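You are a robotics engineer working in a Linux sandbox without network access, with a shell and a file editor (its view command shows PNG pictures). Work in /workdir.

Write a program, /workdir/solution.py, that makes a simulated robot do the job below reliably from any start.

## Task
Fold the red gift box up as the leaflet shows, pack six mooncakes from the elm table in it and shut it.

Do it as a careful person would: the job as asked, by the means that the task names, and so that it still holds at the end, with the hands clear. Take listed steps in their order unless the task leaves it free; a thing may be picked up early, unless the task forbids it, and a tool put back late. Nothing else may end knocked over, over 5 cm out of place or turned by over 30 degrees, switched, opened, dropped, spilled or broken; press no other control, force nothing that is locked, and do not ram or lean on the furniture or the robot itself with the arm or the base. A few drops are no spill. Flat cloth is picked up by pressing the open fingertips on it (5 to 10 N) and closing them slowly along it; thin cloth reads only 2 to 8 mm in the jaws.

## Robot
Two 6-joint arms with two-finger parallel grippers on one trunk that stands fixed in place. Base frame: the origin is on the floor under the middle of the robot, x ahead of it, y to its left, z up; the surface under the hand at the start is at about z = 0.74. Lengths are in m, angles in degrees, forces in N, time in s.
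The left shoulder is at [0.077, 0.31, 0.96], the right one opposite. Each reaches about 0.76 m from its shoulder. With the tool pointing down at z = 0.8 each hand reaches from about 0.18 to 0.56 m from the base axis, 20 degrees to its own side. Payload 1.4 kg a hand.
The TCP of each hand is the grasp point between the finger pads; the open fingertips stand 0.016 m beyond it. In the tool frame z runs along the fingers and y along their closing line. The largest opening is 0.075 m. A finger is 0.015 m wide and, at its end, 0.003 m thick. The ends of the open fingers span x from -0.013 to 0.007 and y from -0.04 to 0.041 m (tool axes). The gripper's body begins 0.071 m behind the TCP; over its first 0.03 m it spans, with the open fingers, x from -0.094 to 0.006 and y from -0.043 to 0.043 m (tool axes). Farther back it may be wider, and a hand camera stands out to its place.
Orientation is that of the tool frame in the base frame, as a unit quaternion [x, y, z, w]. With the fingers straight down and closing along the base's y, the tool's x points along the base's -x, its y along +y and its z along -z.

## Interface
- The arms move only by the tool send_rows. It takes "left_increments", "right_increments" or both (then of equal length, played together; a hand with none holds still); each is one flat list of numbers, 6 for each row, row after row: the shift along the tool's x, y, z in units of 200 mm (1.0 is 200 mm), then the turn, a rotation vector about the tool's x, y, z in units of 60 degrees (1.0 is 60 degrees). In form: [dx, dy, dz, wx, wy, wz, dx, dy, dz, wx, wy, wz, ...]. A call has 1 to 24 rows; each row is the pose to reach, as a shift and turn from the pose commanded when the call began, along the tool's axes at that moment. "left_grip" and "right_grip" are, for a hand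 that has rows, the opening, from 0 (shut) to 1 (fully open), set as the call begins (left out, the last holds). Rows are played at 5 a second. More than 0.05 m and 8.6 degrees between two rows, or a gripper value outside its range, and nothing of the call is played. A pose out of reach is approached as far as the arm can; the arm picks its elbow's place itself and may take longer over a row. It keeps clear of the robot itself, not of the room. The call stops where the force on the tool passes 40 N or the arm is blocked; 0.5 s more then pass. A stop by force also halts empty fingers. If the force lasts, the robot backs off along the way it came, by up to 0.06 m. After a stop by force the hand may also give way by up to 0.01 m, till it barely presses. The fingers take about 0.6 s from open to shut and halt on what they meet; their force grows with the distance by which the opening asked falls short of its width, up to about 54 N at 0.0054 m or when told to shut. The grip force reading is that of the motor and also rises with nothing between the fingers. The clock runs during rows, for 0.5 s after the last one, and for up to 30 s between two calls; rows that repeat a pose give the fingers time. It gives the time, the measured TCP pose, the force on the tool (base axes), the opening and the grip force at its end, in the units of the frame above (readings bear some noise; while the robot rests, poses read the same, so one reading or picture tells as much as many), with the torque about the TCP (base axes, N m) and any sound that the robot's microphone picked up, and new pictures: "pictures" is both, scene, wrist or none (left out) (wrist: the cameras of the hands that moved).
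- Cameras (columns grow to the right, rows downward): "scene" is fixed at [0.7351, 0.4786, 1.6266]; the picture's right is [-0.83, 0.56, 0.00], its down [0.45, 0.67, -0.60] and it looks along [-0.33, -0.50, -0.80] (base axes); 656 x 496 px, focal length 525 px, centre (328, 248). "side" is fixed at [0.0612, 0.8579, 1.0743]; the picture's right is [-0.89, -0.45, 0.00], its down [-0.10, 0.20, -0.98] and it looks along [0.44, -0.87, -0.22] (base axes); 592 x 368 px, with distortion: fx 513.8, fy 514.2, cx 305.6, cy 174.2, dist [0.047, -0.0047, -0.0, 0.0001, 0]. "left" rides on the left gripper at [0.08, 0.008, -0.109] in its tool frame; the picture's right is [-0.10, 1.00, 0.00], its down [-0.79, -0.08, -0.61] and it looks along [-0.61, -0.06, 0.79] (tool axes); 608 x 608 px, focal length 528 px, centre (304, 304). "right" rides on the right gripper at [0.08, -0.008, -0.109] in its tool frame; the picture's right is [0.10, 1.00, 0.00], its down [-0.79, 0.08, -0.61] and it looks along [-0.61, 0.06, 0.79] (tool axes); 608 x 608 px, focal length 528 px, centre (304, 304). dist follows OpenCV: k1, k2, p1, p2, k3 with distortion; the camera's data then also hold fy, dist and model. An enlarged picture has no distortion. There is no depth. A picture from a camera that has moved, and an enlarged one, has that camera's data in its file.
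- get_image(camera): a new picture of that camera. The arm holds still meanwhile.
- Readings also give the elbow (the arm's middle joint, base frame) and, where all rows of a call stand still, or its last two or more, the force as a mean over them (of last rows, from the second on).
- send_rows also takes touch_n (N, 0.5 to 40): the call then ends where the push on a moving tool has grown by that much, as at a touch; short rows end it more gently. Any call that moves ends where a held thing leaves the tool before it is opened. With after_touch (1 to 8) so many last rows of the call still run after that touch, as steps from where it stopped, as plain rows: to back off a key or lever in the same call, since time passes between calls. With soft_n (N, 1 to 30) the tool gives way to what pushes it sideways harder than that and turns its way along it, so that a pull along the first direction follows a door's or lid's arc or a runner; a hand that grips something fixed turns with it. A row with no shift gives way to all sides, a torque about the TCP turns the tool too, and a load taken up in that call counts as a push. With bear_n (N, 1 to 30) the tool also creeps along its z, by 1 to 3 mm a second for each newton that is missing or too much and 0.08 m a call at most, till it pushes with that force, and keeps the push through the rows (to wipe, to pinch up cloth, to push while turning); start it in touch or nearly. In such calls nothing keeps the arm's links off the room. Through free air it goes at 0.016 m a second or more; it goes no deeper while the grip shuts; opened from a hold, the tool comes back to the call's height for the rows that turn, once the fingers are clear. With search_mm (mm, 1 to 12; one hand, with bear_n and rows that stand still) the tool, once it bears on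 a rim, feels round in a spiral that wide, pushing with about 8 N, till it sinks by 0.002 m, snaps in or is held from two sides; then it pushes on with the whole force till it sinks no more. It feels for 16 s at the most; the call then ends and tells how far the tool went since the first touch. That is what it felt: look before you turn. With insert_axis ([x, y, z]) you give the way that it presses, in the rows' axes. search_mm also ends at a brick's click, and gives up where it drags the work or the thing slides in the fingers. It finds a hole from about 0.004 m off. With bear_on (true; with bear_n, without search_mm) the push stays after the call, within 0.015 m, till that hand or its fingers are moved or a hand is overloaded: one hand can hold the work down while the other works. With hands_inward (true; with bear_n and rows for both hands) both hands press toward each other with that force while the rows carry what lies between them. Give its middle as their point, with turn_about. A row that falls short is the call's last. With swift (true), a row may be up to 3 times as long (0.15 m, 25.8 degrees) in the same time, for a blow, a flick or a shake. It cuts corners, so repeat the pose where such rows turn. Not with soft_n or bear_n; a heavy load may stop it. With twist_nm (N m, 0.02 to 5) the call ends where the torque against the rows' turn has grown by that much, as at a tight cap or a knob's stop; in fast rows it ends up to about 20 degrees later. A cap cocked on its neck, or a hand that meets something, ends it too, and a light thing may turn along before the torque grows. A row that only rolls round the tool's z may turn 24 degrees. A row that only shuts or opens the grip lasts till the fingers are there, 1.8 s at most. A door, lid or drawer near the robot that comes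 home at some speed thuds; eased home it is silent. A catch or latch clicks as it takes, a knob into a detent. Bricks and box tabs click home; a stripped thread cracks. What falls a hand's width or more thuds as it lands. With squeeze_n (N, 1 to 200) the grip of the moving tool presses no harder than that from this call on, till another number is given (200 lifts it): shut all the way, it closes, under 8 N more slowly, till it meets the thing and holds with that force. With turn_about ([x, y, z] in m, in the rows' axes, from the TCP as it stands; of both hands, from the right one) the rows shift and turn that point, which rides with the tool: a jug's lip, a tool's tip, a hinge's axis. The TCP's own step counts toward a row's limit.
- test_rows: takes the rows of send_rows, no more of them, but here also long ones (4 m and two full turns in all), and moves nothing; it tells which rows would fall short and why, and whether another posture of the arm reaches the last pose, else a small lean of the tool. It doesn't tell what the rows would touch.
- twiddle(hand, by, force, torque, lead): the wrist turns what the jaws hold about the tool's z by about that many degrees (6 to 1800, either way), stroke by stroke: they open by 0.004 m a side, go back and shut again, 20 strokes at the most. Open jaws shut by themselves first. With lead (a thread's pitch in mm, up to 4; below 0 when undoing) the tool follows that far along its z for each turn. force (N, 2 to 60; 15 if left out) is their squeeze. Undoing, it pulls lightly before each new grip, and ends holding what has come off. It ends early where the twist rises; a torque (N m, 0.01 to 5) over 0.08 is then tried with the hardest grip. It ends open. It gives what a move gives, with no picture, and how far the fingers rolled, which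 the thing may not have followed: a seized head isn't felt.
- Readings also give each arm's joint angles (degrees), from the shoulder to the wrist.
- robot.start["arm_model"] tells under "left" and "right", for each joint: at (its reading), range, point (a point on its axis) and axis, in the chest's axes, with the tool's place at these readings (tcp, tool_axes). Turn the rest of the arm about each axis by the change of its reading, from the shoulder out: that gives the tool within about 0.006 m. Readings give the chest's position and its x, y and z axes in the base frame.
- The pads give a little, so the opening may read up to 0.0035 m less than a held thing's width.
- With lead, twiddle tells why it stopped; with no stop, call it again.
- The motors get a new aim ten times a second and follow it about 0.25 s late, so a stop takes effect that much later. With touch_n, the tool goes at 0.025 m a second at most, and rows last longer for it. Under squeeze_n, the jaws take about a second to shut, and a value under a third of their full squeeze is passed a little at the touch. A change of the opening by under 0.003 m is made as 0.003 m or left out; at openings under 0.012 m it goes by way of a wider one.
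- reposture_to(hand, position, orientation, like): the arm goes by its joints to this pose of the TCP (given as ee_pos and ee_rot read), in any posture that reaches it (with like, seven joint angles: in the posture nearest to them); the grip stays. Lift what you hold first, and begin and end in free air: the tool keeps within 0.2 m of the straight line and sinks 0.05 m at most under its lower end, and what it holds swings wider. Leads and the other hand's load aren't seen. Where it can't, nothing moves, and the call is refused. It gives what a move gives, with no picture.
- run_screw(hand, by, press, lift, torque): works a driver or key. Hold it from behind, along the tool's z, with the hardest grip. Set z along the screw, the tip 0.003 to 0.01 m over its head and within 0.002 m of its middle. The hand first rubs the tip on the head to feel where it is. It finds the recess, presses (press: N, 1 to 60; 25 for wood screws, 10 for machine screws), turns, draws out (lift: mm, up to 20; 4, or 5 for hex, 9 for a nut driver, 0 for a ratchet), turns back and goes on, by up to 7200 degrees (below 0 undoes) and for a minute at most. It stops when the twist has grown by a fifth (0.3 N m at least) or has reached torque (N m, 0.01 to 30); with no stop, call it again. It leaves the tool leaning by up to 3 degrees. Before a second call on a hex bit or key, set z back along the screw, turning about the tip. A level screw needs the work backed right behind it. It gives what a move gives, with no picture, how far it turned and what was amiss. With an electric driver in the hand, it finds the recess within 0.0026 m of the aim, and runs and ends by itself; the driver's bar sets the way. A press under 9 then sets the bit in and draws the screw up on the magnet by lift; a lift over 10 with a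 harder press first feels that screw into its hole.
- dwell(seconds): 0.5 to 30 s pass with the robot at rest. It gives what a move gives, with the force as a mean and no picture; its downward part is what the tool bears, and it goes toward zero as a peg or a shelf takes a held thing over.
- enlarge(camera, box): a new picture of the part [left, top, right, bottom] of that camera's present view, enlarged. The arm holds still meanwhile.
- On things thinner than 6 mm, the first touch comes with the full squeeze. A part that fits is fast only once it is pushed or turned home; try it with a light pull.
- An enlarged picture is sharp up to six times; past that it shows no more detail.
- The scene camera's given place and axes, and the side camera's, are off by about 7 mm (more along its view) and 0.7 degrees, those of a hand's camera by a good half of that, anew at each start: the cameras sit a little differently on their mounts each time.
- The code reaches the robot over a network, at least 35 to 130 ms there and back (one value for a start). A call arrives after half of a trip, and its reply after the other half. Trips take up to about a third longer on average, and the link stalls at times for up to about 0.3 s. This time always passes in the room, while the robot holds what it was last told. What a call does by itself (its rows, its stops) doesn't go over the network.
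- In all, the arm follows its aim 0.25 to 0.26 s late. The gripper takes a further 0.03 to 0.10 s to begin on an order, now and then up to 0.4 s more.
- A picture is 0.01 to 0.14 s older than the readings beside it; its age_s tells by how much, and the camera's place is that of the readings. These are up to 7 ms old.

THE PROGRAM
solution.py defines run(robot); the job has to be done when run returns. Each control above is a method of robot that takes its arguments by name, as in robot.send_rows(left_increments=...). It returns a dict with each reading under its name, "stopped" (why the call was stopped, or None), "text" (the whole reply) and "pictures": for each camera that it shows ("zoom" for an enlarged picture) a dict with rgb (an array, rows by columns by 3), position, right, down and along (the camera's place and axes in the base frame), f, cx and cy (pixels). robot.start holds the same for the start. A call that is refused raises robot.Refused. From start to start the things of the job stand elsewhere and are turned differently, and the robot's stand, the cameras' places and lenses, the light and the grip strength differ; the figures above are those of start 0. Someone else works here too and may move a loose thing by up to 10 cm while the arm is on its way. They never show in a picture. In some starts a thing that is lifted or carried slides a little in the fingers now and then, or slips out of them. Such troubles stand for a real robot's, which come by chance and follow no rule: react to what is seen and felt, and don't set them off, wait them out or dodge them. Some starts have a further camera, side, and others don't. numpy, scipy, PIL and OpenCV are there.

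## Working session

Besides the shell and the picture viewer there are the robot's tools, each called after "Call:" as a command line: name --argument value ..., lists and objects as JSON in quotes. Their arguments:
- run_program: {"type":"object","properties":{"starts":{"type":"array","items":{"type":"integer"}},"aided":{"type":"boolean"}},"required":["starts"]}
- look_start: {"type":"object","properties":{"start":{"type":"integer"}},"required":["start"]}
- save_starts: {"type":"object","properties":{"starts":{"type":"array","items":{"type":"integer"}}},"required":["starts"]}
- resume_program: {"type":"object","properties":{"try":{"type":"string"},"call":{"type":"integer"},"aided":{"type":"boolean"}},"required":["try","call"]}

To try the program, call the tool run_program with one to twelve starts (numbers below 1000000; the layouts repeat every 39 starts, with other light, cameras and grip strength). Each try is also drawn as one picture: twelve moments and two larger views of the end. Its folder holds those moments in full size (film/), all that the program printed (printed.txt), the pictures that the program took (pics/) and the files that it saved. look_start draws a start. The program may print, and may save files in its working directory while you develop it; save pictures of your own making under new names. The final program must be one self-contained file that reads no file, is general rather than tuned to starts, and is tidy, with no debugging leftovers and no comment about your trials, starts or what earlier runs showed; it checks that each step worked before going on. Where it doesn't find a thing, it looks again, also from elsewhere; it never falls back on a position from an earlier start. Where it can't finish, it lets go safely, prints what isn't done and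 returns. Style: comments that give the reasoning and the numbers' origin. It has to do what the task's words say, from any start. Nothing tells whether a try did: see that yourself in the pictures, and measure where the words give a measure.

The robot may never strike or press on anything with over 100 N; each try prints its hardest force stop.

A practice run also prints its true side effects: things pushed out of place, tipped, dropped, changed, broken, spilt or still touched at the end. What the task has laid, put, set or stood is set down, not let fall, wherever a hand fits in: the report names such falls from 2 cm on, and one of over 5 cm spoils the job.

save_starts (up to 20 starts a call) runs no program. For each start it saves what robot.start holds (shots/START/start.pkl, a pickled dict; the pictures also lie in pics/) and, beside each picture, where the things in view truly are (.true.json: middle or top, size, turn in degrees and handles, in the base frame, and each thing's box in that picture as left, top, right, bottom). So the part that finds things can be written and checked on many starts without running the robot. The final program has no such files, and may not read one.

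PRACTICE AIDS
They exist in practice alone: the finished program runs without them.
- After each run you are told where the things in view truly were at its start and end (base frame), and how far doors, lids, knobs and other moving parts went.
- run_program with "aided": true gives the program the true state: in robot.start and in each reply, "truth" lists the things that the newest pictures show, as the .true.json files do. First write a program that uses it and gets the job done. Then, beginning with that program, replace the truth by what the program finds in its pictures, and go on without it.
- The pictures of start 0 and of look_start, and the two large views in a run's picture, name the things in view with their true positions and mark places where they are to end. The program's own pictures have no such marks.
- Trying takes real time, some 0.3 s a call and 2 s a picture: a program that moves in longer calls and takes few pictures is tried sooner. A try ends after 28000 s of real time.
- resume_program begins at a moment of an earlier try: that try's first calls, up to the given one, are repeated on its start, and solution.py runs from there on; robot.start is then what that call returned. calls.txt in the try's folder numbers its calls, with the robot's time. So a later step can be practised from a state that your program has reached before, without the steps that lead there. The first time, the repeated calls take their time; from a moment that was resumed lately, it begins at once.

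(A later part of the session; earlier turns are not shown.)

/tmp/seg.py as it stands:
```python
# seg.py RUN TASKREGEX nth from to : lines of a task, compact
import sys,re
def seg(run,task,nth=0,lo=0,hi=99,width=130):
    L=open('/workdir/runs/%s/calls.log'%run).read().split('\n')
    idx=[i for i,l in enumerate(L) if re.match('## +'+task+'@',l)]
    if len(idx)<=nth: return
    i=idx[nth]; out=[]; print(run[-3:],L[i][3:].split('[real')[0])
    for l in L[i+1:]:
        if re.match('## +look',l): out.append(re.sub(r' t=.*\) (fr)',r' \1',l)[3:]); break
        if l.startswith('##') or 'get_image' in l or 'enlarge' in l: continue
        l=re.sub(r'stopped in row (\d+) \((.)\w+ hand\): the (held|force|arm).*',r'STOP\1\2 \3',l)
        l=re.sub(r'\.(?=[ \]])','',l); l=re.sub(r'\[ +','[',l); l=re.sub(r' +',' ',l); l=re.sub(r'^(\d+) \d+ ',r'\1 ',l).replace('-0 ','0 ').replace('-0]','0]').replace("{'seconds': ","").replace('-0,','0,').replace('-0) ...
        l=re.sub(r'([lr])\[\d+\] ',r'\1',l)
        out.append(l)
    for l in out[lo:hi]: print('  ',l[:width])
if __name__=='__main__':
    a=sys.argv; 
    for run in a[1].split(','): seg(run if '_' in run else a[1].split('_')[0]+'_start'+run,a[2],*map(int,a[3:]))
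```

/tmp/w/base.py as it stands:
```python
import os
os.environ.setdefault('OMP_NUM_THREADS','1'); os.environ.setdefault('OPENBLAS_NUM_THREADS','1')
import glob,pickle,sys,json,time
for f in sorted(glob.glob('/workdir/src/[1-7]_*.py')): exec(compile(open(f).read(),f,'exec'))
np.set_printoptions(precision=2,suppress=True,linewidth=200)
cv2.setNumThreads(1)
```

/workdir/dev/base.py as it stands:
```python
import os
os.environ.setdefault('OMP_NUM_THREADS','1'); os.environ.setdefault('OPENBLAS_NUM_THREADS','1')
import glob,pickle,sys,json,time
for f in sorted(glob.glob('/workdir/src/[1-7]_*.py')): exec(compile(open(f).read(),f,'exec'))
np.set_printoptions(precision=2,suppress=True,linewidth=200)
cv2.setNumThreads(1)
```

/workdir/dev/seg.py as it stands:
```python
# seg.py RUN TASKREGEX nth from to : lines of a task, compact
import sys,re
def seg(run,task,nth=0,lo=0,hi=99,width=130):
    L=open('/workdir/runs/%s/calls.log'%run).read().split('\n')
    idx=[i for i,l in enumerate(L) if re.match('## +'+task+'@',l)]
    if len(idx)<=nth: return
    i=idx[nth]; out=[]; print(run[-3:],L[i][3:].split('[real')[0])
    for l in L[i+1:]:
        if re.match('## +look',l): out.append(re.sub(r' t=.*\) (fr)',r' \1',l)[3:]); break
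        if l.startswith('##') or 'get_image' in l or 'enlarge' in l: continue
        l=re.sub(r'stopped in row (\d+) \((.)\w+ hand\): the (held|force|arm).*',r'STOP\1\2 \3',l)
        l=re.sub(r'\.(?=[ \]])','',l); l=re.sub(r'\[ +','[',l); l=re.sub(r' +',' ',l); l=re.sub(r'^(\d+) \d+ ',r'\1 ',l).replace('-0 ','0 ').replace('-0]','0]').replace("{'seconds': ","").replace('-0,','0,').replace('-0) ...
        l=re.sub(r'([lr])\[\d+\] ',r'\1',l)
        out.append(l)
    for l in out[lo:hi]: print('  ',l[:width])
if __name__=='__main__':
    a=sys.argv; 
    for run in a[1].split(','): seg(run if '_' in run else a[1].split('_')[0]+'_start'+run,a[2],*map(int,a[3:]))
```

```bash
cd /workdir; cat src/2_carton.py | sed -n 1,115p; grep -n "def \|^class " src/4_sight.py
```

```text
# ------------------------------------------------------------------------------------------------
# The carton. Box frame: the origin is on the table under the middle of the floor panel, y points
# to the lid, z up; +x is the "near" side. The outlines are the die line in mm, measured on
# pictures of the flat blank. Creases lie in the card's middle plane.

CARD = 2.7 * MM
NEAR, FAR = 1, -1
CAKE_RADIUS, CAKE_HEIGHT = 24 * MM, 26 * MM
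# The cakes' tops when packed: 10 mm between them, and room along the walls for the wings and the flap.
SPOTS = [np.array([x, y, CARD + CAKE_HEIGHT]) for x, y in MM * grid((-58, 0, 58), (34, -23))]


def die_line():
    """name: (parent, point on the crease, axis that folds the panel up, outline anticlockwise)."""
    def mirrored(*half):
        return list(half) + [(-x, y) for x, y in half[::-1]]

    panels = {
        "floor": (None, (0, 0), X, mirrored((96.4, -74.1), (96.4, 74.2))),
        "front": ("floor", (0, -74.1), -X, mirrored((97.9, -115.2), (97.9, -74.1))),
        "rim": ("front", (0, -115.2), -X, mirrored((94.1, -121.9), (94.1, -115.2))),
        "inner": ("rim", (0, -121.9), -X, mirrored((90.9, -162), (94.1, -121.9))),
        "back": ("floor", (0, 74.2), X, mirrored((96.4, 74.2), (96.4, 115.2))),
        "lid": ("back", (0, 115.2), X, mirrored((92.5, 115.2), (92.5, 253.1))),
        "flap": ("lid", (0, 253.1), X, mirrored((87, 253.1), (75.5, 285.6))),
    }
    halves = {
        "side": ("floor", (96.4, 0), -Y, [(96.4, -70.7), (137.5, -70.7), (137.5, 70.7), (96.4, 70.7)]),
        "front ear": ("side", (118, -70.7), -X,
                      [(100, -70.7), (100, -124.8), (125.7, -124.8), (135.6, -104.8), (135.6, -70.7)]),
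        "back ear": ("side", (118, 70.7), X,
                     [(100, 70.7), (135.6, 70.7), (135.6, 98.9), (125.6, 118.8), (100, 118.8)]),
        "wing": ("lid", (92.2, 184), -Y, [(92.2, 121.1), (96.9, 122.1), (101.9, 124.4), (110.7, 132.9),
                                          (117.9, 143.5), (125, 157.4), (125, 233.5), (92.2, 245.9)]),
    }
    for (name, (parent, (x, y), axis, outline)), s in itertools.product(halves.items(), (NEAR, FAR)):
        panels[name, s] = ((parent, s) if parent in halves else parent, (s * x, y), axis * [1, s, 1],
                           [(s * a, b) for a, b in outline[::s]])
    return {name: (parent, np.array([x * MM, y * MM, CARD / 2]), axis, np.array(outline) * MM)
            for name, (parent, (x, y), axis, outline) in panels.items()}


def lineage(name):
    """The creases between a panel and the floor, its own first."""
    return [] if name == "floor" else [name] + lineage(PANELS[name][0])


def borders(outline):
    """The corners of an outline, each with the step to the next and that edge's outward normal."""
    steps = np.roll(outline, -1, 0) - outline
    return outline, steps, unit(steps[:, ::-1] * [1, -1])


def half_planes(outline):
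    """An outline as eight half planes (normal x, normal y, offset)."""
    corners, _, normals = borders(outline)
    return np.resize(np.column_stack([normals, (normals * corners).sum(1)]), (8, 3))


PANELS = die_line()
NAMES = list(PANELS)
CREASES = NAMES[1:]
HINGES = {name: hinge(*PANELS[name][1:3]) for name in CREASES}
HALF_PLANES = np.array([half_planes(panel[3]) for panel in PANELS.values()])
CARRIES = np.array([[crease in lineage(name) for name in NAMES] for crease in CREASES])


def fold(angles):
    """Each panel's motion from its place in the flat blank, for the creases' angles in their order."""
    motions = np.zeros(angles.shape[:-1] + (len(NAMES), 4, 4)) + np.eye(4)
    for k, name in enumerate(CREASES):
        parent = motions[..., NAMES.index(PANELS[name][0]), :, :]
        motions[..., k + 1, :, :] = parent @ spin(HINGES[name], angles[..., k])
    return motions


def motion_of(name, folds):
    return functools.reduce(np.matmul, [spin(HINGES[c], folds.get(c, 0.0)) for c in lineage(name)[::-1]])


def front_is_rolled(folds):
    return folds["front"] > 75 and folds["rim"] + folds["inner"] > 150


def on_panel(name, along, out, up=0.0):
    """A point of the flat blank by its place along a crease, out from it and over the card's middle."""
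    _, point, axis, _ = PANELS[name]
    return point + along * axis + out * cross(Z, axis) + up * Z


def beside(local, smear=None):
    """How far points, each drawn out both ways by a smear, lie outside the outlines, in each panel's frame."""
    planes = HALF_PLANES.astype(local.dtype)
    beyond = planes[..., :2] @ local[..., :2].swapaxes(-1, -2) - planes[..., 2:]
    if smear is not None:
        beyond -= abs(planes[..., :2] @ smear[..., :2].swapaxes(-1, -2))
    return beyond.max(-2)


def panel_rims(spacing=5 * MM):
    """Points round each panel: place, outward normal, panel number, and whether the card is cut there."""
    rows = [(*(corner + share * step), *normal, number)
            for number, panel in enumerate(PANELS.values()) for corner, step, normal in zip(*borders(panel[3]))
            for count in [int(length(step) / spacing)] for share in (np.arange(count) + 0.5) / max(count, 1)]
    rows = np.array(rows)
    at, out = (np.column_stack([rows[:, k:k + 2], 0 * rows[:, 0]]) for k in (0, 2))
    # The two tabs stand 2.9 mm proud of the inner wall's free edge.
    at[(at[:, 1] < -161 * MM) & (abs(abs(at[:, 0]) - 53 * MM) < 17 * MM), 1] -= 2.9 * MM
    cut = beside(np.tile(at + 1.5 * MM * out, (len(NAMES), 1, 1))).min(0) > 0
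    return at + CARD / 2 * Z, out, rows[:, 4].astype(int), cut


RIM_AT, RIM_OUT, RIM_PANEL, RIM_CUT = panel_rims()
13:def sample(image, pixels):
19:class View:
22:    def __init__(self, picture, hands, name):
36:    def pixels(self, local):
39:    def project(self, camera, points):
42:    def mask(self, camera, centres, radii):
50:    def edge_distances(self):
64:    def trace(self, points, tangents):
74:    def agreement(self, points, tangents, tolerance):
83:def finger_apex(brightness, guess):
103:def card_edges(eye, motions, pick):
127:def hunt(score, guess, middle, span, count):
137:class Belief:
147:    def __init__(self):
167:    def __getitem__(self, key):
170:    def __setitem__(self, key, value):
173:    def renew(self, key, value):
180:    def loosen(self, way, share=0.0):
186:    def box(self):
191:    def box(self, B):
195:    def folds(self):
198:    def expect(self, folds):
202:    def suspect(self, creases):
205:    def fix(self, folds):
213:    def motions(self):
216:    def joint_errors(self, hand, q):
221:    def camera(self, view):
238:    def admit(self, view):
254:    def solve(self, measure, prior, rounds):
265:    def see_fingertips(self, views):
274:        def residuals(six):
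277:        def measure():
288:    def slopes(self, view, flat, panels, normals):
304:    def refine(self, views, reaches=(0.005, 0.003, 0.002), first=None):
326:            def measure():
340:    def support(self, views, tolerance=0.003):
351:    def seek_box(self, views, way, angle, count):
360:        def score(tries, tolerance):
371:    def discover(self, views):
384:    def seek_folds(self, views, group):
391:        def score(tries, tolerance):
406:    def follow(self, views):
434:    def adjust(self, view, way):
451:def from_above(belief, view, height):
460:def disc_mean(image, radius):
466:def find_cakes(belief, view):
492:def cell_of(point):
496:def in_tray(points):
500:class Room:
508:    def __init__(self):
512:    def all_cakes(self, box):
516:    def without(self, cakes):
524:    def margin(self, centres):
531:    def survey(self, belief, views):
539:        def border(values, where, start):
556:    def missing(self):
559:    def free_spots(self):
562:    def notice(self, belief, view):
570:        def from_sight(cake):
573:        def gone(cake):
576:        def steep(cake):
```

```bash
cd /workdir; sed -n 120,250p src/4_sight.py; sed -n 336,591p src/4_sight.py
```

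```text
    hit = (beside(middles, np.clip(slopes, -4, 4) * np.float32(CARD / 2)) < 0.5 * MM) & (share > 0)
    hit &= np.arange(len(NAMES))[:, None] != RIM_PANEL[pick]
    striped = RIM_CUT[pick] & ((sight * out).sum(-1) > 0.45)
    hidden = (hit & (share < 1)).any(-2) | (abs(sight[..., 2]) < 0.1)
    return flat, points, tangents, ~hidden & (striped | ~hit.any(-2))


def hunt(score, guess, middle, span, count):
    """The best point of a range, by evenly spread tries that close in on the best finds."""
    pattern = 2 * (np.outer(np.arange(count), [0.6180340, 0.4142136, 0.7320508][:len(guess)]) % 1) - 1
    best = np.array([middle], float)
    for share, tolerance, tries in ((1, 0.012, count), (0.2, 0.006, count // 2), (0.06, 0.003, count // 3)):
        points = np.vstack([guess, best, np.resize(best, (tries, len(guess))) + share * pattern[:tries] * span])
        best = points[np.argsort(-score(points, tolerance))[:6]]
    return best[0]


class Belief:
    """One Gaussian over the arms' errors, the cameras' mounts, the box's pose and its creases (in radians)."""

    # Creases that are sought together, and the angles that they can have.
    GROUPS = ([{("side", s): (-5, 110)} for s in (NEAR, FAR)]
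              + [{(ear, s): (-35, 115)} for ear in ("front ear", "back ear") for s in (NEAR, FAR)]
              + [{"front": (-5, 95), "rim": (-5, 100), "inner": (-10, 115)}, {"back": (-5, 95), "lid": (-15, 100)}]
              + [{("wing", s): (-20, 115)} for s in (NEAR, FAR)] + [{"flap": (-20, 115)}])
    TOUCHED, LEFT_ALONE = 6, 2.5

    def __init__(self):
        # The task gives the cameras' errors; a joint's zero, sag and play add up to its 2 to 6 degrees.
        spreads = {"scene": [0.008, 0.008, 0.015, 0.012, 0.012, 0.012],
                   "box": [0.1, 0.1, 0.0003, 0.002, 0.002, 0.5], "folds": [0.004] * len(CREASES)}
        for side in SIDES:
            spreads[side, "zero"] = np.radians([1.0, 0.7, 0.7, 2.5, 2.5, 3.5])
            spreads[side, "sag"] = np.radians([0, 0.04, 0.05, 0.15, 0.15, 0])
            spreads[side, "play"] = np.radians([0.15, 0.2, 0.15, 0.2, 0.25, 0.25])
            spreads[side, "base"] = [0.005, 0.005, 0.002, 0.004, 0.006, 0]
            spreads[side, "mount"] = [0.004, 0.004, 0.008, 0.007, 0.007, 0.007]
        ends = np.cumsum([len(v) for v in spreads.values()])
        self.part = {key: np.arange(end - len(v), end) for (key, v), end in zip(spreads.items(), ends)}
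        self.spread = np.concatenate(list(spreads.values())) + 1e-7
        self.x, self.P = np.zeros(ends[-1]), np.diag(self.spread ** 2)
        self["box"] = [0.45, 0, TABLE, 0, 0, np.pi]
        for side in SIDES:
            self[side, "sag"] = np.radians([0, 0.04, 0.05, 0.12, 0.1, 0])
        # By how many degrees each crease may have changed since the last look; 0 if it is flat or locked.
        self.doubt = dict.fromkeys(CREASES, 0)

    def __getitem__(self, key):
        return self.x[self.part[key]]

    def __setitem__(self, key, value):
        self.x[self.part[key]] = value

    def renew(self, key, value):
        """Forget all about these unknowns but that they are near a value."""
        index = self.part[key]
        self.x[index] = value
        self.P[index, :] = self.P[:, index] = 0
        self.P[index, index] = self.spread[index] ** 2

    def loosen(self, way, share=0.0):
        """The box may have moved by so much, and its creases by such a share of their doubt."""
        index = np.r_[self.part["box"][[0, 1, 5]], self.part["folds"]]
        self.P[index, index] += np.square(np.r_[way, way, way / 0.15, share * np.radians(list(self.doubt.values()))])

    @property
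    def box(self):
        x, y, z, pitch, roll, yaw = self["box"]
        return nudge(np.array([x, y, z, pitch, roll, 0])) @ pose(turn(Z, np.degrees(yaw)))

    @box.setter
    def box(self, B):
        self["box"] = [*B[:2, 3], TABLE, 0, 0, np.radians(yaw_of(B))]

    @property
    def folds(self):
        return dict(zip(CREASES, np.degrees(self["folds"]).tolist()))

    def expect(self, folds):
        self["folds"] = np.radians(list({**self.folds, **folds}.values()))
        self.suspect(folds)

    def suspect(self, creases):
        self.doubt.update(dict.fromkeys(creases, self.TOUCHED))

    def fix(self, folds):
        """These creases can't move any more."""
        self.expect(folds)
        index = self.part["folds"][[CREASES.index(name) for name in folds]]
        self.P[index, :] = self.P[:, index] = 0
        self.P[index, index] = self.spread[index] ** 2
        self.doubt.update(dict.fromkeys(folds, 0))

    def motions(self):
        return self.box @ fold(np.degrees(self["folds"]))

    def joint_errors(self, hand, q):
        """True minus read joint angles."""
        side = hand.side
        return np.degrees(self[side, "zero"] + self[side, "play"] + self[side, "sag"] * hand.chain.weight_torques(q))

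    def camera(self, view):
        """A picture's true camera pose, and as twists (v, w) how each unknown moves it."""
        twists = np.zeros((len(self.x), 6))
        if view.hand:
            side, chain, q = view.hand.side, view.hand.chain, view.hand.q
            key = side, "mount"
            T, p, a = chain.forward(q + self.joint_errors(view.hand, q))
            T = nudge(self[side, "base"]) @ T @ view.mount @ nudge(self[key])
            twists[self.part[side, "base"]] = np.eye(6)
            for name, gain in (("zero", 1), ("play", 1), ("sag", chain.weight_torques(q)[:, None])):
                twists[self.part[side, name]] = gain * np.hstack([cross(p, a), a])
        else:
            key, T = "scene", view.given @ nudge(self["scene"])
        axes = T[:3, :3].T
        twists[self.part[key]] = np.block([[axes, 0 * axes], [cross(T[:3, 3], axes), axes]])
        return T, twists

    def admit(self, view):
        """Mask the arms out of a new picture. A hand's camera has moved, so its play is new."""
        if view.hand:
            self.renew((view.hand.side, "play"), 0)
        camera = self.camera(view)[0]
        for hand in view.hands:
            centres = body_centres(hand.chain, hand.q + self.joint_errors(hand, hand.q), hand.width)
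            centres = apply(nudge(self[hand.side, "base"]), centres)
            if hand is view.hand:
                count = 2 * len(FINGER)
                view.mask(camera, centres[:count], RADII[:count] + 4 * MM)
                view.free[int(view.project(view.mount, [0.012, 0, -0.045])[1]):] = 0  # the palm
            else:

            P = self.solve(measure, prior, 3)
        self.P = P

    def support(self, views, tolerance=0.003):
        """For each panel, the number of its edge points that are seen and that should be."""
        seen, due = np.zeros((2, len(NAMES)))
        for view in views:
            camera = self.camera(view)[0]
            _, points, tangents, shown = card_edges(camera[:3, 3], self.motions(), slice(None))
            value, weight = view.agreement(apply(inverse(camera), points), tangents @ camera[:3, :3], tolerance)
            seen += np.bincount(RIM_PANEL, shown * weight * value, len(NAMES))
            due += np.bincount(RIM_PANEL, shown * weight, len(NAMES))
        return seen, due

    def seek_box(self, views, way, angle, count):
        """The best pose for the box as it is folded, up to so far from the expected one."""
        sets = []
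        for view in views:
            camera = self.camera(view)[0]
            _, points, tangents, shown = card_edges(camera[:3, 3], self.motions(), slice(None, None, 2))
            sets.append((view, inverse(camera), apply(inverse(self.box), points[shown]), tangents[shown] @ self.box[:3, :3]))
        guess = np.array([*self.box[:2, 3], yaw_of(self.box)])

        def score(tries, tolerance):
            total = -0.02 * length((tries - guess) / [0.001, 0.001, 0.4]) * (way < 0.05)
            for (view, back, points, tangents), part in itertools.product(sets, range(0, len(tries), 1000)):
                T = back @ on_table(*tries[part:part + 1000].T)
                value, weight = view.agreement(spread(T, points), tangents @ T[:, :3, :3].swapaxes(1, 2),
                                               tolerance * np.clip(way / 0.06, 0.7, 1.7))
                total[part:part + 1000] += ((value - 0.25) * weight).sum(1)
            return total

        return on_table(*hunt(score, guess, guess, [way, way, angle], count))

    def discover(self, views):
        """Find the flat blank, in whichever picture shows it best and however it is turned."""
        finds = []
        for view, yaw in itertools.product(views, (180, 240, 120, 0, 60, 300)):
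            self.box = on_table(0.45, 0.0, yaw)
            self.box = self.seek_box([view], 0.2, 32, 3000)
            seen, due = (n.sum() for n in self.support([view], 0.006))
            finds.append((seen / (due + 40), self.box))
            if finds[-1][0] > 0.7:
                break
        share, self.box = max(finds, key=lambda find: find[0])
        return share

    def seek_folds(self, views, group):
        """The best angles for a group of creases; it takes some evidence to leave the expected ones."""
        which = [CREASES.index(name) for name in group]
        pick = np.flatnonzero(CARRIES[which].any(0)[RIM_PANEL])[::2 if len(which) > 1 else 1]
        angles, cameras = np.degrees(self["folds"]), [self.camera(view)[0] for view in views]
        price = 2 if max(map(self.doubt.get, group)) == self.TOUCHED else 10

        def score(tries, tolerance):
            shapes = np.tile(angles, (len(tries), 1))
            shapes[:, which] = tries
            motions, total = self.box @ fold(shapes), -price * np.minimum(length(tries - angles[which]) / 30, 1)
            for view, camera in zip(views, cameras):
                _, points, tangents, shown = card_edges(camera[:3, 3], motions, pick)
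                value, weight = view.agreement(apply(inverse(camera), points), tangents @ camera[:3, :3],
                                               tolerance * (0.5 if len(which) == 1 else 1))
                total += ((value - 0.4) * weight * shown).sum(1)
            return total

        limits = np.array(list(group.values()))
        best = hunt(score, angles[which], limits.mean(1), np.ptp(limits, axis=1) / 2, (40, 300, 700)[len(which) - 1])
        self.x[self.part["folds"][which]] = np.radians(best)

    def follow(self, views):
        """Find the box and its creases again; gives the share of its edges that the pictures bear out."""
        best = None
        expected = self.x.copy(), self.P.copy()
        for way, angle, count in ((0.02, 8, 600), (0.13, 40, 8000)):
            self.x, self.P = (a.copy() for a in expected)
            self.box = self.seek_box(views, way, angle, count)
            for _ in range(2):
                for group in self.GROUPS:
                    seen, due = (n[[NAMES.index(name) for name in group]] for n in self.support(views))
                    if any(map(self.doubt.get, group)) and (np.any(seen < 0.75 * due - 1) or due.sum() < 8):
                        self.seek_folds(views, group)
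                before = self.x.copy()
                self.P = expected[1].copy()
                self.loosen(0.02, 1)
                self.refine(views)
                if abs(self.x - before)[self.part["box"][:2]].max() < 0.002:
                    break
            seen, due = self.support(views)
            share = seen.sum() / (due.sum() + 10)
            if best is None or share > best[0]:
                best = share, self.x, self.P
            if share > 0.55:
                break
        share, self.x, self.P = best
        self.doubt = {name: min(doubt, self.LEFT_ALONE) for name, doubt in self.doubt.items()}
        return share

    def adjust(self, view, way):
        """Learn from one picture whose camera may be off by so much; gives edge points seen and due."""
        before = self.x.copy(), self.P.copy()
        self.refine([view], (0.008, 0.004, 0.003, 0.002), self.seek_box([view], way, way * 200, int(way * 50000)))
        seen, due = (n.sum() for n in self.support([view]))
        if seen < 0.5 * due:
            self.x, self.P = before
        return seen, due


# ------------------------------------------------------------------------------------------------
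# The table from above: pictures are laid onto a level grid of cells.

CELL = 2 * MM
CELLS = np.stack(np.meshgrid(np.arange(0.1, 0.8, CELL), np.arange(-0.64, 0.52, CELL), indexing="ij"), -1)


def from_above(belief, view, height):
    """For each cell at a height: whether the picture shows it, its warmth over the wood's, and its redness."""
    pixels = view.project(belief.camera(view)[0], np.dstack([CELLS, np.full(CELLS.shape[:2], height)]))
    pixels = np.clip(pixels, -9, 9999).astype(np.float32)
    free, warm, red = (cv2.remap(image, pixels, None, cv2.INTER_LINEAR) for image in (view.free, view.warm, view.red))
    wood = view.warm[(view.red < 0.05) & (view.warm > 0.25) & (view.free > 0)]
    return free > 0, warm - (np.median(wood) if len(wood) > 500 else 0.55), red


def disc_mean(image, radius):
    reach = np.arange(-int(radius / CELL), int(radius / CELL) + 1) * CELL
    disc = (np.hypot(*np.meshgrid(reach, reach)) <= radius).astype(np.float32)
    return cv2.filter2D(image.astype(np.float32), -1, disc / disc.sum())


def find_cakes(belief, view):
    """Cakes, and the cells where there is bare wood or card.

    A cake is warmer than the wood, and its warmth varies with its pattern. Seen aslant it is an
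    oblong, but only the cells of its round base look like pastry both low down and high up. In the
    tray's shade warmth tells little, but there all that isn't red is cake.
    """
    (free, warm, red), (free_low, warm_low, red_low) = (from_above(belief, view, TABLE + h * CAKE_HEIGHT) for h in (0.85, 0.2))
    free &= free_low
    tray = in_tray((CELLS - belief.box[:2, 3]) @ belief.box[:2, :2])
    pastry = free & (tray | (np.minimum(warm, warm_low) > 0.17)) & (np.maximum(red, red_low) < RED)
    inner, outer = disc_mean(pastry, 20 * MM), disc_mean(pastry, 40 * MM)
    mottled = disc_mean(abs(warm - cv2.GaussianBlur(warm, (0, 0), 3)) * pastry, 20 * MM)
    likeness = cv2.GaussianBlur(inner - 0.5 * outer, (0, 0), 1)
    peaks = ((likeness == ndimage.maximum_filter(likeness, 17)) & (inner > 0.72) & (inner - outer > 0.3)
             & (mottled > 0.045) & (disc_mean(free, 28 * MM) > 0.95))
    cakes, points = [], CELLS[pastry]
    for cake in CELLS[peaks]:
        for _ in range(3):
            cake = points[length(points - cake) < 28 * MM].mean(0)
        if all(length(cake - other) > 35 * MM for other in cakes):
            cakes.append(cake)
    bare = disc_mean(free & (~tray & (abs(warm) < 0.17) & (red < RED / 2) | (red > RED)), 16 * MM) > 0.85
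    return [np.append(cake, TABLE + CAKE_HEIGHT) for cake in cakes], bare


def cell_of(point):
    return tuple(np.clip(np.rint((point[:2] - CELLS[0, 0]) / CELL).astype(int), 0, np.array(CELLS.shape[:2]) - 1))


def in_tray(points):
    return (abs(points[..., 0]) < 95 * MM) & (abs(points[..., 1]) < 72 * MM)


class Room:
    """The table's near edge, its right end (a wall stands there), the leaflet, and the cakes.

    Loose cakes are kept in the base frame and packed ones in the box frame, by the middles of their tops.
    """

    NARROWEST = -0.43  # the right arm's foot needs so much room, so the wall is no nearer

    def __init__(self):
        self.edge, self.end, self.leaflet = 0.15, self.NARROWEST, np.array([[1.0, 0, TABLE]])
        self.loose, self.packed, self.vacated = [], [], []

    def all_cakes(self, box):
        return np.reshape(self.loose + [apply(box, cake) for cake in self.packed], (-1, 3))

    @contextlib.contextmanager
    def without(self, cakes):
        """For planning what follows once some cakes have been taken away."""
        kept, self.loose = self.loose, [cake for cake in self.loose if all(length(cake - it) > 0.02 for it in cakes)]
        try:
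            yield
        finally:
            self.loose = kept

    def margin(self, centres):
        """For each pose of an arm, its margin from the wall with its sill and from the leaflet."""
        centres, radii = centres[:, COARSE], RADII[COARSE]
        wall = centres[..., 1] - self.end - 0.015 * (centres[..., 2] > 0.95)
        leaflet = cdist(centres.reshape(-1, 3), self.leaflet).min(1).reshape(wall.shape) - 0.005
        return (np.minimum(wall, leaflet) - radii).min(1) / 0.02

    def survey(self, belief, views):
        """Nothing makes a cell look like the table but the table, so one picture's word is enough."""
        seen = table = np.zeros(CELLS.shape[:2], bool)
        for view in views:
            free, warm, _ = from_above(belief, view, TABLE)
            seen, table = seen | free, table | (free & (warm > -0.25))
        (x, y), (box_x, box_y) = np.moveaxis(CELLS, -1, 0), belief.box[:2, 3]

        def border(values, where, start):
            """Coming from a start on the table, the last value at which the table shows."""
            lines = np.unique(values[where & (values <= start)])[::-2]
            shown = np.array([table[line].sum() > 0.5 * seen[line].sum() > 5
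                              for line in (where & (values == value) for value in lines)])
            return lines[ndimage.binary_opening(shown, np.ones(6))].min(initial=start)

        self.edge = border(x, abs(y - box_y) < 0.25, box_x)
        self.end = min(border(y, abs(x - self.edge - 0.15) < 0.12, box_y), self.NARROWEST)
        standing = disc_mean(seen & ~table & (x > self.edge + 0.25) & (y > self.end + 0.04), 14 * MM) > 0.9
        standing = disc_mean(standing, 12 * MM) > 0.001
        # The leaflet leans back from its foot, and rises by less than 1.5 in 1.
        depth = np.cumsum(standing, 0) * CELL
        face = np.dstack([CELLS, TABLE + 1.5 * depth])[::5, ::7][(standing & (depth < 0.13))[::5, ::7]]
        self.leaflet = face if len(face) else self.leaflet

    @property
    def missing(self):
        return len(self.loose) + len(self.packed) < len(SPOTS)

    def free_spots(self):
        return [spot for spot in SPOTS if all(length(spot - cake) > 0.02 for cake in self.packed)]

    def notice(self, belief, view):
        """Cakes in a picture replace those known near them, unless seen at a low angle.

        A known cake is gone where its place is in plain sight and bare. What seems to lie behind
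        a panel is the print on it.
        """
        (found, bare), eye, box = find_cakes(belief, view), belief.camera(view)[0][:3, 3], belief.box

        def from_sight(cake):
            return from_panels(belief.motions(), cake + np.outer(np.arange(0, 0.25, 0.006), unit(eye - cake))).min()

        def gone(cake):
            return bare[cell_of(cake)] and from_sight(cake) > 0.016

        def steep(cake):
            return unit(eye - cake)[2] > 0.55

        found = [cake for cake in found if cake[0] > self.edge + 0.015 and self.end < cake[1] < 0.42
                 and from_sight(cake) > 0.002 and (steep(cake) or not in_tray(apply(inverse(box), cake)))]
        self.packed = [cake for cake in self.packed if not gone(apply(box, cake))]
        known, self.loose = [cake for cake in self.loose if not gone(cake)], []
        for cake in list(filter(steep, found)) + known + found:
            if length(self.all_cakes(box) - cake).min(initial=1) > 44 * MM:
                spots = [spot for spot in self.free_spots() if length(apply(box, spot) - cake) < 12 * MM]
                if spots and front_is_rolled(belief.folds):
                    self.packed += spots
                else:
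                    self.loose.append(cake)
        if not self.free_spots():
            self.loose = []
```

```bash
cd /workdir; sed -n 1,40p src/3_body.py
```

```text
# ------------------------------------------------------------------------------------------------
# The robot's shape as balls (x, y, z, radius), for choosing poses that touch nothing and for
# masking the arms in pictures. The sizes are the task's, filled in from pictures of the gripper.

TIP = shift(16 * MM * Z)                          # the fingertips' middle in the tool frame
JAWS = 75 * MM
STIFFNESS = np.array([80, 80, 80, 10, 10, 10.0])  # N m per radian that a joint lags its command


def finger_balls():
    """One finger in the tip frame, its inner face at y = 0: a wedge that widens away from the camera."""
    balls = []
    for back in (2, 7, 13, 20, 28, 37, 47, 58, 70):
        radius = np.interp(back, [0, 26, 70], [1.5, 3.8, 11])
        heel = np.interp(back, [0, 46, 61, 70], [-6, -40, -55, -88]) + radius
        count = 2 + int((6 - radius - heel) / (radius + 5))
        balls += [(x, radius, -back, radius) for x in np.linspace(6 - radius, heel, count)]
    return np.array(balls) * MM


FINGER = finger_balls()
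HAND = np.vstack([FINGER, FINGER * [1, -1, 1, 1],
                  MM * grid((-80, -56, -32, -8), (-30, -10, 10, 30), [-96], [15]),  # the palm
                  MM * grid([-44], [0], (-125, -150, -180), [32]),                  # its motor
                  MM * np.array([(10, 0, -160, 12), (36, 0, -152, 12), (62, 0, -144, 12),
                                 (90, 0, -136, 22)])])                              # the camera
JAW_OF = np.repeat([1, -1, 0], [len(FINGER), len(FINGER), len(HAND) - 2 * len(FINGER)])
FINGER_END = (JAW_OF != 0) & (HAND[:, 2] > -22 * MM)
ARM_RADII = np.array([0.032] * 3 + [0.04] * 9)
# Enough of a hand's and an arm's balls for a first choice among many poses.
COARSE = np.r_[0, 12, 20, 26, 31, 35, 36, 48, 56, 62, 67, 71, 72, 75, 84, 87:len(HAND) + len(ARM_RADII)]
BULK = np.array([0, 36, 72, 75, 84, 87, 90, 94])  # fewer still: fingertips, palm, motor and camera
RADII = np.r_[HAND[:, 3], ARM_RADII]
# The robot's own check, which halts arms that near each other, takes the wrists for stouter than they are.
GIRTH = RADII.copy()
GIRTH[len(HAND) + np.array([-5, 2, 3, 4, 5])] = 0.06, 0.06, 0.065, 0.045, 0.045
```

```bash
cd /workdir; python3 dev/seg.py 098_start83 ShutLid 1 0 30 190 | head -50; python3 dev/seg.py 098_start83 ShutLid 0 0 30 190 | head -40
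```

```text
t83 ShutLid@488 0.66 left (35, -1) (55, 20, 1)  
   489 l[3 -80 83] w19 F[0 -1 0] r[-3 96 214] w0 F[1 1 -1] B(-2,-3,1) 
   491 l[2 -72 30] w18 F[0 -1 10] B(-3,-3,1) 
   492 r[-1 99 152] w0 F[1 1 1] B(-3,-3,1) 
   493 l[3 -69 31] w18 F[0 -5 10] r[-1 47 70] w0 F[3 3 4] B(-3,-3,1) li64 
   494 dwell 4} fr89 ri83 in96 ba80 li65 fl70 feN90 feF90
   495 l[2 -71 31] w18 F[-2 -2 9] r[-2 19 107] w0 F[1 8 7] B(-3,-3,1) wF84 
   496 dwell 4} fr89 ri83 in96 li64 fl70 feN90 feF90 wF86
   497 l[-3 -106 142] w19 F[-1 0 -2] B(2,-18,1) beF88 
   498 l[-2 -56 141] w70 F[-1 1 0] B(2,-18,1) 
   499 l[-12 -43 96] w70 F[0 2 5] B(2,-18,1) wF86 
   500 r[0 103 29] w0 F[0 1 -1] B(2,-18,1) ba82 li66 
   501 r[0 73 33] w0 F[1 1 -1] B(2,-18,1) beN98 
   502 l[-8 -29 82] w70 F[-1 -2 2] r[0 73 33] w0 F[0 1 0] B(2,-18,1) fl106 li68 beN89 
   503 l[-6 -17 81] w70 F[0 -7 5] r[-2 69 35] w0 F[0 6 0] B(3,-16,1) fl117 
   504 l[-6 -21 72] w70 F[1 -6 5] r[-2 68 35] w0 F[0 4 -1] B(3,-16,1) li72 
   505 l[-6 -25 58] w70 F[1 -7 7] r[-2 68 35] w0 F[0 5 1] B(3,-15,1) ba85 li79 
   506 l[-6 -15 80] w71 F[0 -9 6] r[-2 69 35] w0 F[0 10 1] B(3,-15,1) ba82 li68 
   507 l[-6 -19 72] w70 F[1 -7 5] r[-2 69 35] w0 F[1 7 1] B(3,-15,1) li72 
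   508 l[-6 -23 59] w70 F[1 -10 7] r[-2 68 36] w0 F[1 8 0] B(3,-15,1) ba85 li78 
   509 l[-7 -13 80] w71 F[1 -10 6] r[-1 69 35] w0 F[-1 10 1] B(3,-15,1) ba82 li67 
   510 l[-6 -18 72] w71 F[0 -10 7] r[-2 69 36] w0 F[0 11 1] B(3,-15,1) li72 
   511 l[-6 -22 59] w71 F[3 -10 7] r[-2 68 36] w0 F[1 9 0] B(3,-15,1) ba85 li78 
   512 l[-7 -29 58] w70 F[0 -1 4] r[-1 73 32] w0 F[3 1 2] B(2,-14,1) 
   513 l[0 -50 109] w70 F[-3 0 0] r[0 117 91] w0 F[-1 -1 -1] B(3,-14,1) fl70 li65 ba77 
   514 l[193 -112 240] w75 F[0 1 1] r[46 366 239] w75 F[-2 -1 1] B(3,-14,1) li50 
     look@517 fr89 ri83 in96 ba77 li50 fl70 sN90 sF89 feN90 feF90 beN89 beF89 wN86 wF86 | err(2,3,-0.1)  STALE? ba=52 VISION FAIL cakes 0+6
t83 ShutLid@463 0.61 left (35, -1) (55, 0, 1)  
   464 l[-1 -80 85] w19 F[0 0 0] r[-2 284 58] w0 F[1 0 1] B(-3,-4,0) 
   466 l[5 -72 30] w20 F[0 0 8] B(-3,-4,0) 
   467 r[0 225 39] w0 F[-1 0 0] B(-3,-4,0) 
   468 l[7 -69 30] w20 F[-1 -5 10] r[-5 68 53] w0 F[2 9 5] B(-3,-4,0) ba91 li26 beF91 
   469 l[6 -68 30] w20 F[0 -6 8] r[-5 66 53] w0 F[0 10 4] B(-3,-4,0) li33 beF101 
   470 dwell 4} fr90 ri82 in97 ba91 li33 feN90 feF90 beF107
   471 l[6 -71 29] w20 F[-1 -2 7] r[0 10 91] w0 F[-1 0 1] B(-3,-4,0) li53 
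   472 dwell 4} fr89 ri82 in97 ba91 li53 fl70 feN90 feF90
   473 l[4 -103 50] w19 F[3 1 1] B(-1,-10,0) li51 STOP6l held
   474 l[-2 -107 142] w19 F[-2 -1 -2] r[0 11 87] w0 F[1 1 2] B(-1,-10,0) beF90 beN90 
   475 l[1 -57 140] w70 F[-1 0 1] B(-1,-10,0) 
   476 l[3 -57 77] w70 F[2 -1 2] B(-1,-10,0) li71 
   477 r[1 105 29] w0 F[1 1 2] B(-1,-10,0) 
   478 r[-1 74 31] w0 F[-1 1 1] B(-1,-10,0) 
   479 l[5 -35 72] w70 F[-2 -2 1] r[-1 74 31] w0 F[1 1 0] B(-1,-10,0) ba85 fl73 li78 
   480 l[5 -22 72] w71 F[2 -9 6] r[-1 71 31] w0 F[-1 7 -1] B(-2,-9,1) fl103 
   481 l[5 -25 62] w71 F[2 -7 4] r[-1 71 31] w0 F[0 5 0] B(-2,-9,1) li81 
   482 l[5 -27 48] w71 F[1 -7 5] r[-1 71 31] w0 F[-1 6 -1] B(-1,-9,1) li89 
   483 l[5 -32 48] w71 F[1 -1 3] r[-2 73 30] w0 F[-1 0 0] B(-1,-9,1) ba86 
   484 l[0 -50 109] w70 F[-1 1 0] r[-1 117 88] w0 F[0 -1 -1] B(-1,-8,1) fl70 li65 ba79 
   485 l[193 -118 241] w75 F[-1 0 0] r[48 361 239] w75 F[0 0 -1] B(-1,-8,1) li50 
     look@488 fr89 ri82 in97 ba79 li50 fl70 sN89 sF89 feN90 feF90 beN89 beF89 wN86 wF86 | err(2,3,-0.6)  STALE? ba=53 VISION FAIL cakes 0+6
```

```bash
cd /workdir; cat dev/replay.py; cat /tmp/ck.py; ls runs/098_start91/rec | head -50 | tr '\n' ' '; cat dev/ed.py
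```

```text
exec(open('/workdir/dev/base.py').read())
def sn(n): return n if isinstance(n,str) else ''.join(w[0] for w in n[0].split())+'NF'[n[1]<0]
AB={n:(n[:2] if isinstance(n,str) else sn(n)) for n in CREASES}
def fs(f): return ' '.join('%s%.0f'%(AB[n],f[n]) for n in CREASES if abs(f.get(n,0))>1.5)
def load(path):
    d=pickle.load(open(path,'rb')); start=d['start']; chest=pose(np.transpose(start["chest axes"]),start["chest position"])
    ch={s:Chain(start['arm_model'][s],chest) for s in SIDES}; views=[]
    for r in d['views']:
        hands={s:Hand(s,ch[s],start) for s in SIDES}
        for s in SIDES: vars(hands[s]).update(r['hands'][s])
        v=View(dict(r['picture'],rgb=cv2.imdecode(r['png'],1)),hands,r['name']); v.raw=r; views.append(v)
    def belief(k):
        b=Belief(); b.x,b.P=(a.copy() for a in d[k]); return b
    room=Room(); vars(room).update(d['room'])
    return d,views,belief('before'),belief('after'),room
def draw(b,v,scale=1,room=None,crop=False):
    img=cv2.resize(v.rgb[...,::-1],None,fx=scale,fy=scale); cam=b.camera(v)[0]
    m=cv2.resize(v.free,None,fx=scale,fy=scale,interpolation=cv2.INTER_NEAREST)==0; img[m]=(img[m]*.7+np.array([60,0,0])).astype(np.uint8)
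    _,pts,tg,shown=card_edges(cam[:3,3],b.motions(),slice(None))
    val,w=v.agreement(apply(inverse(cam),pts),tg@cam[:3,:3],.003)
    for p,s,a,ww in zip(v.project(cam,pts),shown,val,w):
        if s and ww>0 and abs(p).max()<2000: cv2.circle(img,tuple(((p+.5)*scale-.5).round().astype(int).tolist()),2,(0,255,0) if a>.4 else (255,255,0),-1)
    if room:
        for c in room.all_cakes(b.box):
            p=v.project(cam,c)
            if abs(p).max()<2000: cv2.drawMarker(img,tuple((p*scale).astype(int).tolist()),(255,0,255),cv2.MARKER_CROSS,14,2)
    return img
def sheet(imgs,name,cols=3,size=600):
    imgs=[cv2.resize(i,None,fx=size/max(i.shape[:2]),fy=size/max(i.shape[:2]),interpolation=cv2.INTER_AREA) for i in imgs]
    imgs=[np.pad(i,((0,size-i.shape[0]),(0,size-i.shape[1]),(0,0))) for i in imgs]; imgs+=[0*imgs[0]]*(-len(imgs)%cols)
    cv2.imwrite('/workdir/view/'+name,np.vstack([np.hstack(imgs[k:k+cols]) for k in range(0,len(imgs),cols)]))
def find(run,n): return glob.glob('/workdir/runs/%s/rec/%04d_*'%(run,int(n)))[0]
if __name__=='__main__':
    imgs=[]
    for n in sys.argv[2:]:
        d,views,b0,b1,room=load(find(sys.argv[1],n)); print(n,d['task'],'before',fs(b0.folds),'\n after',fs(b1.folds),'\n truth',fs(views[-1].raw['truth']['now']))
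        for v in views:
            x=b1.x.copy(),b1.P.copy(); b1.admit(v); b1.x,b1.P=x
            imgs.append(draw(b1,v,1,room))
    sheet(imgs,'a.png',min(3,len(imgs)))
import sys
_a=sys.argv; sys.argv=['x']
exec(open('/workdir/dev/replay.py').read().replace("if __name__=='__main__':","if False:"))
imgs=[]
for spec in _a[1:]:
    run,n=spec.split(':'); d,views,b0,b1,room=load(find(run,n))
    print(spec,'loose',(np.reshape(room.loose,(-1,3))[:,:2]*1000).round().tolist(),'packed',len(room.packed))
    T=np.reshape(views[0].raw['truth']['cakes'],(-1,3)); print('  true',(apply(inverse(b1.box),T)*1000).round().tolist())
    for v in views[:3]:
        x=b1.x.copy(),b1.P.copy(); b1.admit(v); b1.x,b1.P=x
        f,bare=find_cakes(b1,v); print('  ',v.raw['name'],(apply(inverse(b1.box),np.reshape(f,(-1,3)))[:,:2]*1000).round().tolist(),'bare spots',[k for k,s in enumerate(SPOTS) if bare[cell_of(apply(b1.box,s))]])
        imgs.append(draw(b1,v,1,room))
sheet(imgs,'a.png',3,480)
0020_calibrate.pkl 0022_glance.pkl 0024_glance.pkl 0047_look.pkl 0049_glance.pkl 0060_look.pkl 0062_glance.pkl 0079_look.pkl 0087_look.pkl 0099_look.pkl 0101_glance.pkl 0110_look.pkl 0112_glance.pkl 0114_glance.pkl 0126_look.pkl 0128_glance.pkl 0130_glance.pkl 0142_look.pkl 0144_glance.pkl 0146_glance.pkl 0158_look.pkl 0160_glance.pkl 0162_glance.pkl 0174_look.pkl 0176_glance.pkl 0178_glance.pkl 0203_look.pkl 0205_glance.pkl 0214_look.pkl 0216_glance.pkl 0218_glance.pkl 0258_look.pkl 0260_glance.pkl 0262_glance.pkl 0281_look.pkl 0283_glance.pkl 0292_look.pkl 0294_glance.pkl 0297_glance.pkl 0310_look.pkl 0312_glance.pkl 0315_glance.pkl 0325_look.pkl 0327_glance.pkl 0330_glance.pkl 0340_look.pkl 0342_glance.pkl 0345_glance.pkl 0355_look.pkl 0357_glance.pkl import glob
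def sub(f,a,b,n=1):
    f=glob.glob('/workdir/src/%s*'%f)[0] if len(str(f))==1 else f
    s=open(f).read(); assert s.count(a)==n,(f,s.count(a),a); open(f,'w').write(s.replace(a,b))
def between(f,a,b,new):
    "replace from the start of a up to (not including) b"
    f=glob.glob('/workdir/src/%s*'%f)[0] if len(str(f))==1 else f
    s=open(f).read(); assert s.count(a)==1,(f,s.count(a),a); i=s.index(a); j=s.index(b,i+1) if b else len(s); open(f,'w').write(s[:i]+new+s[j:])
```

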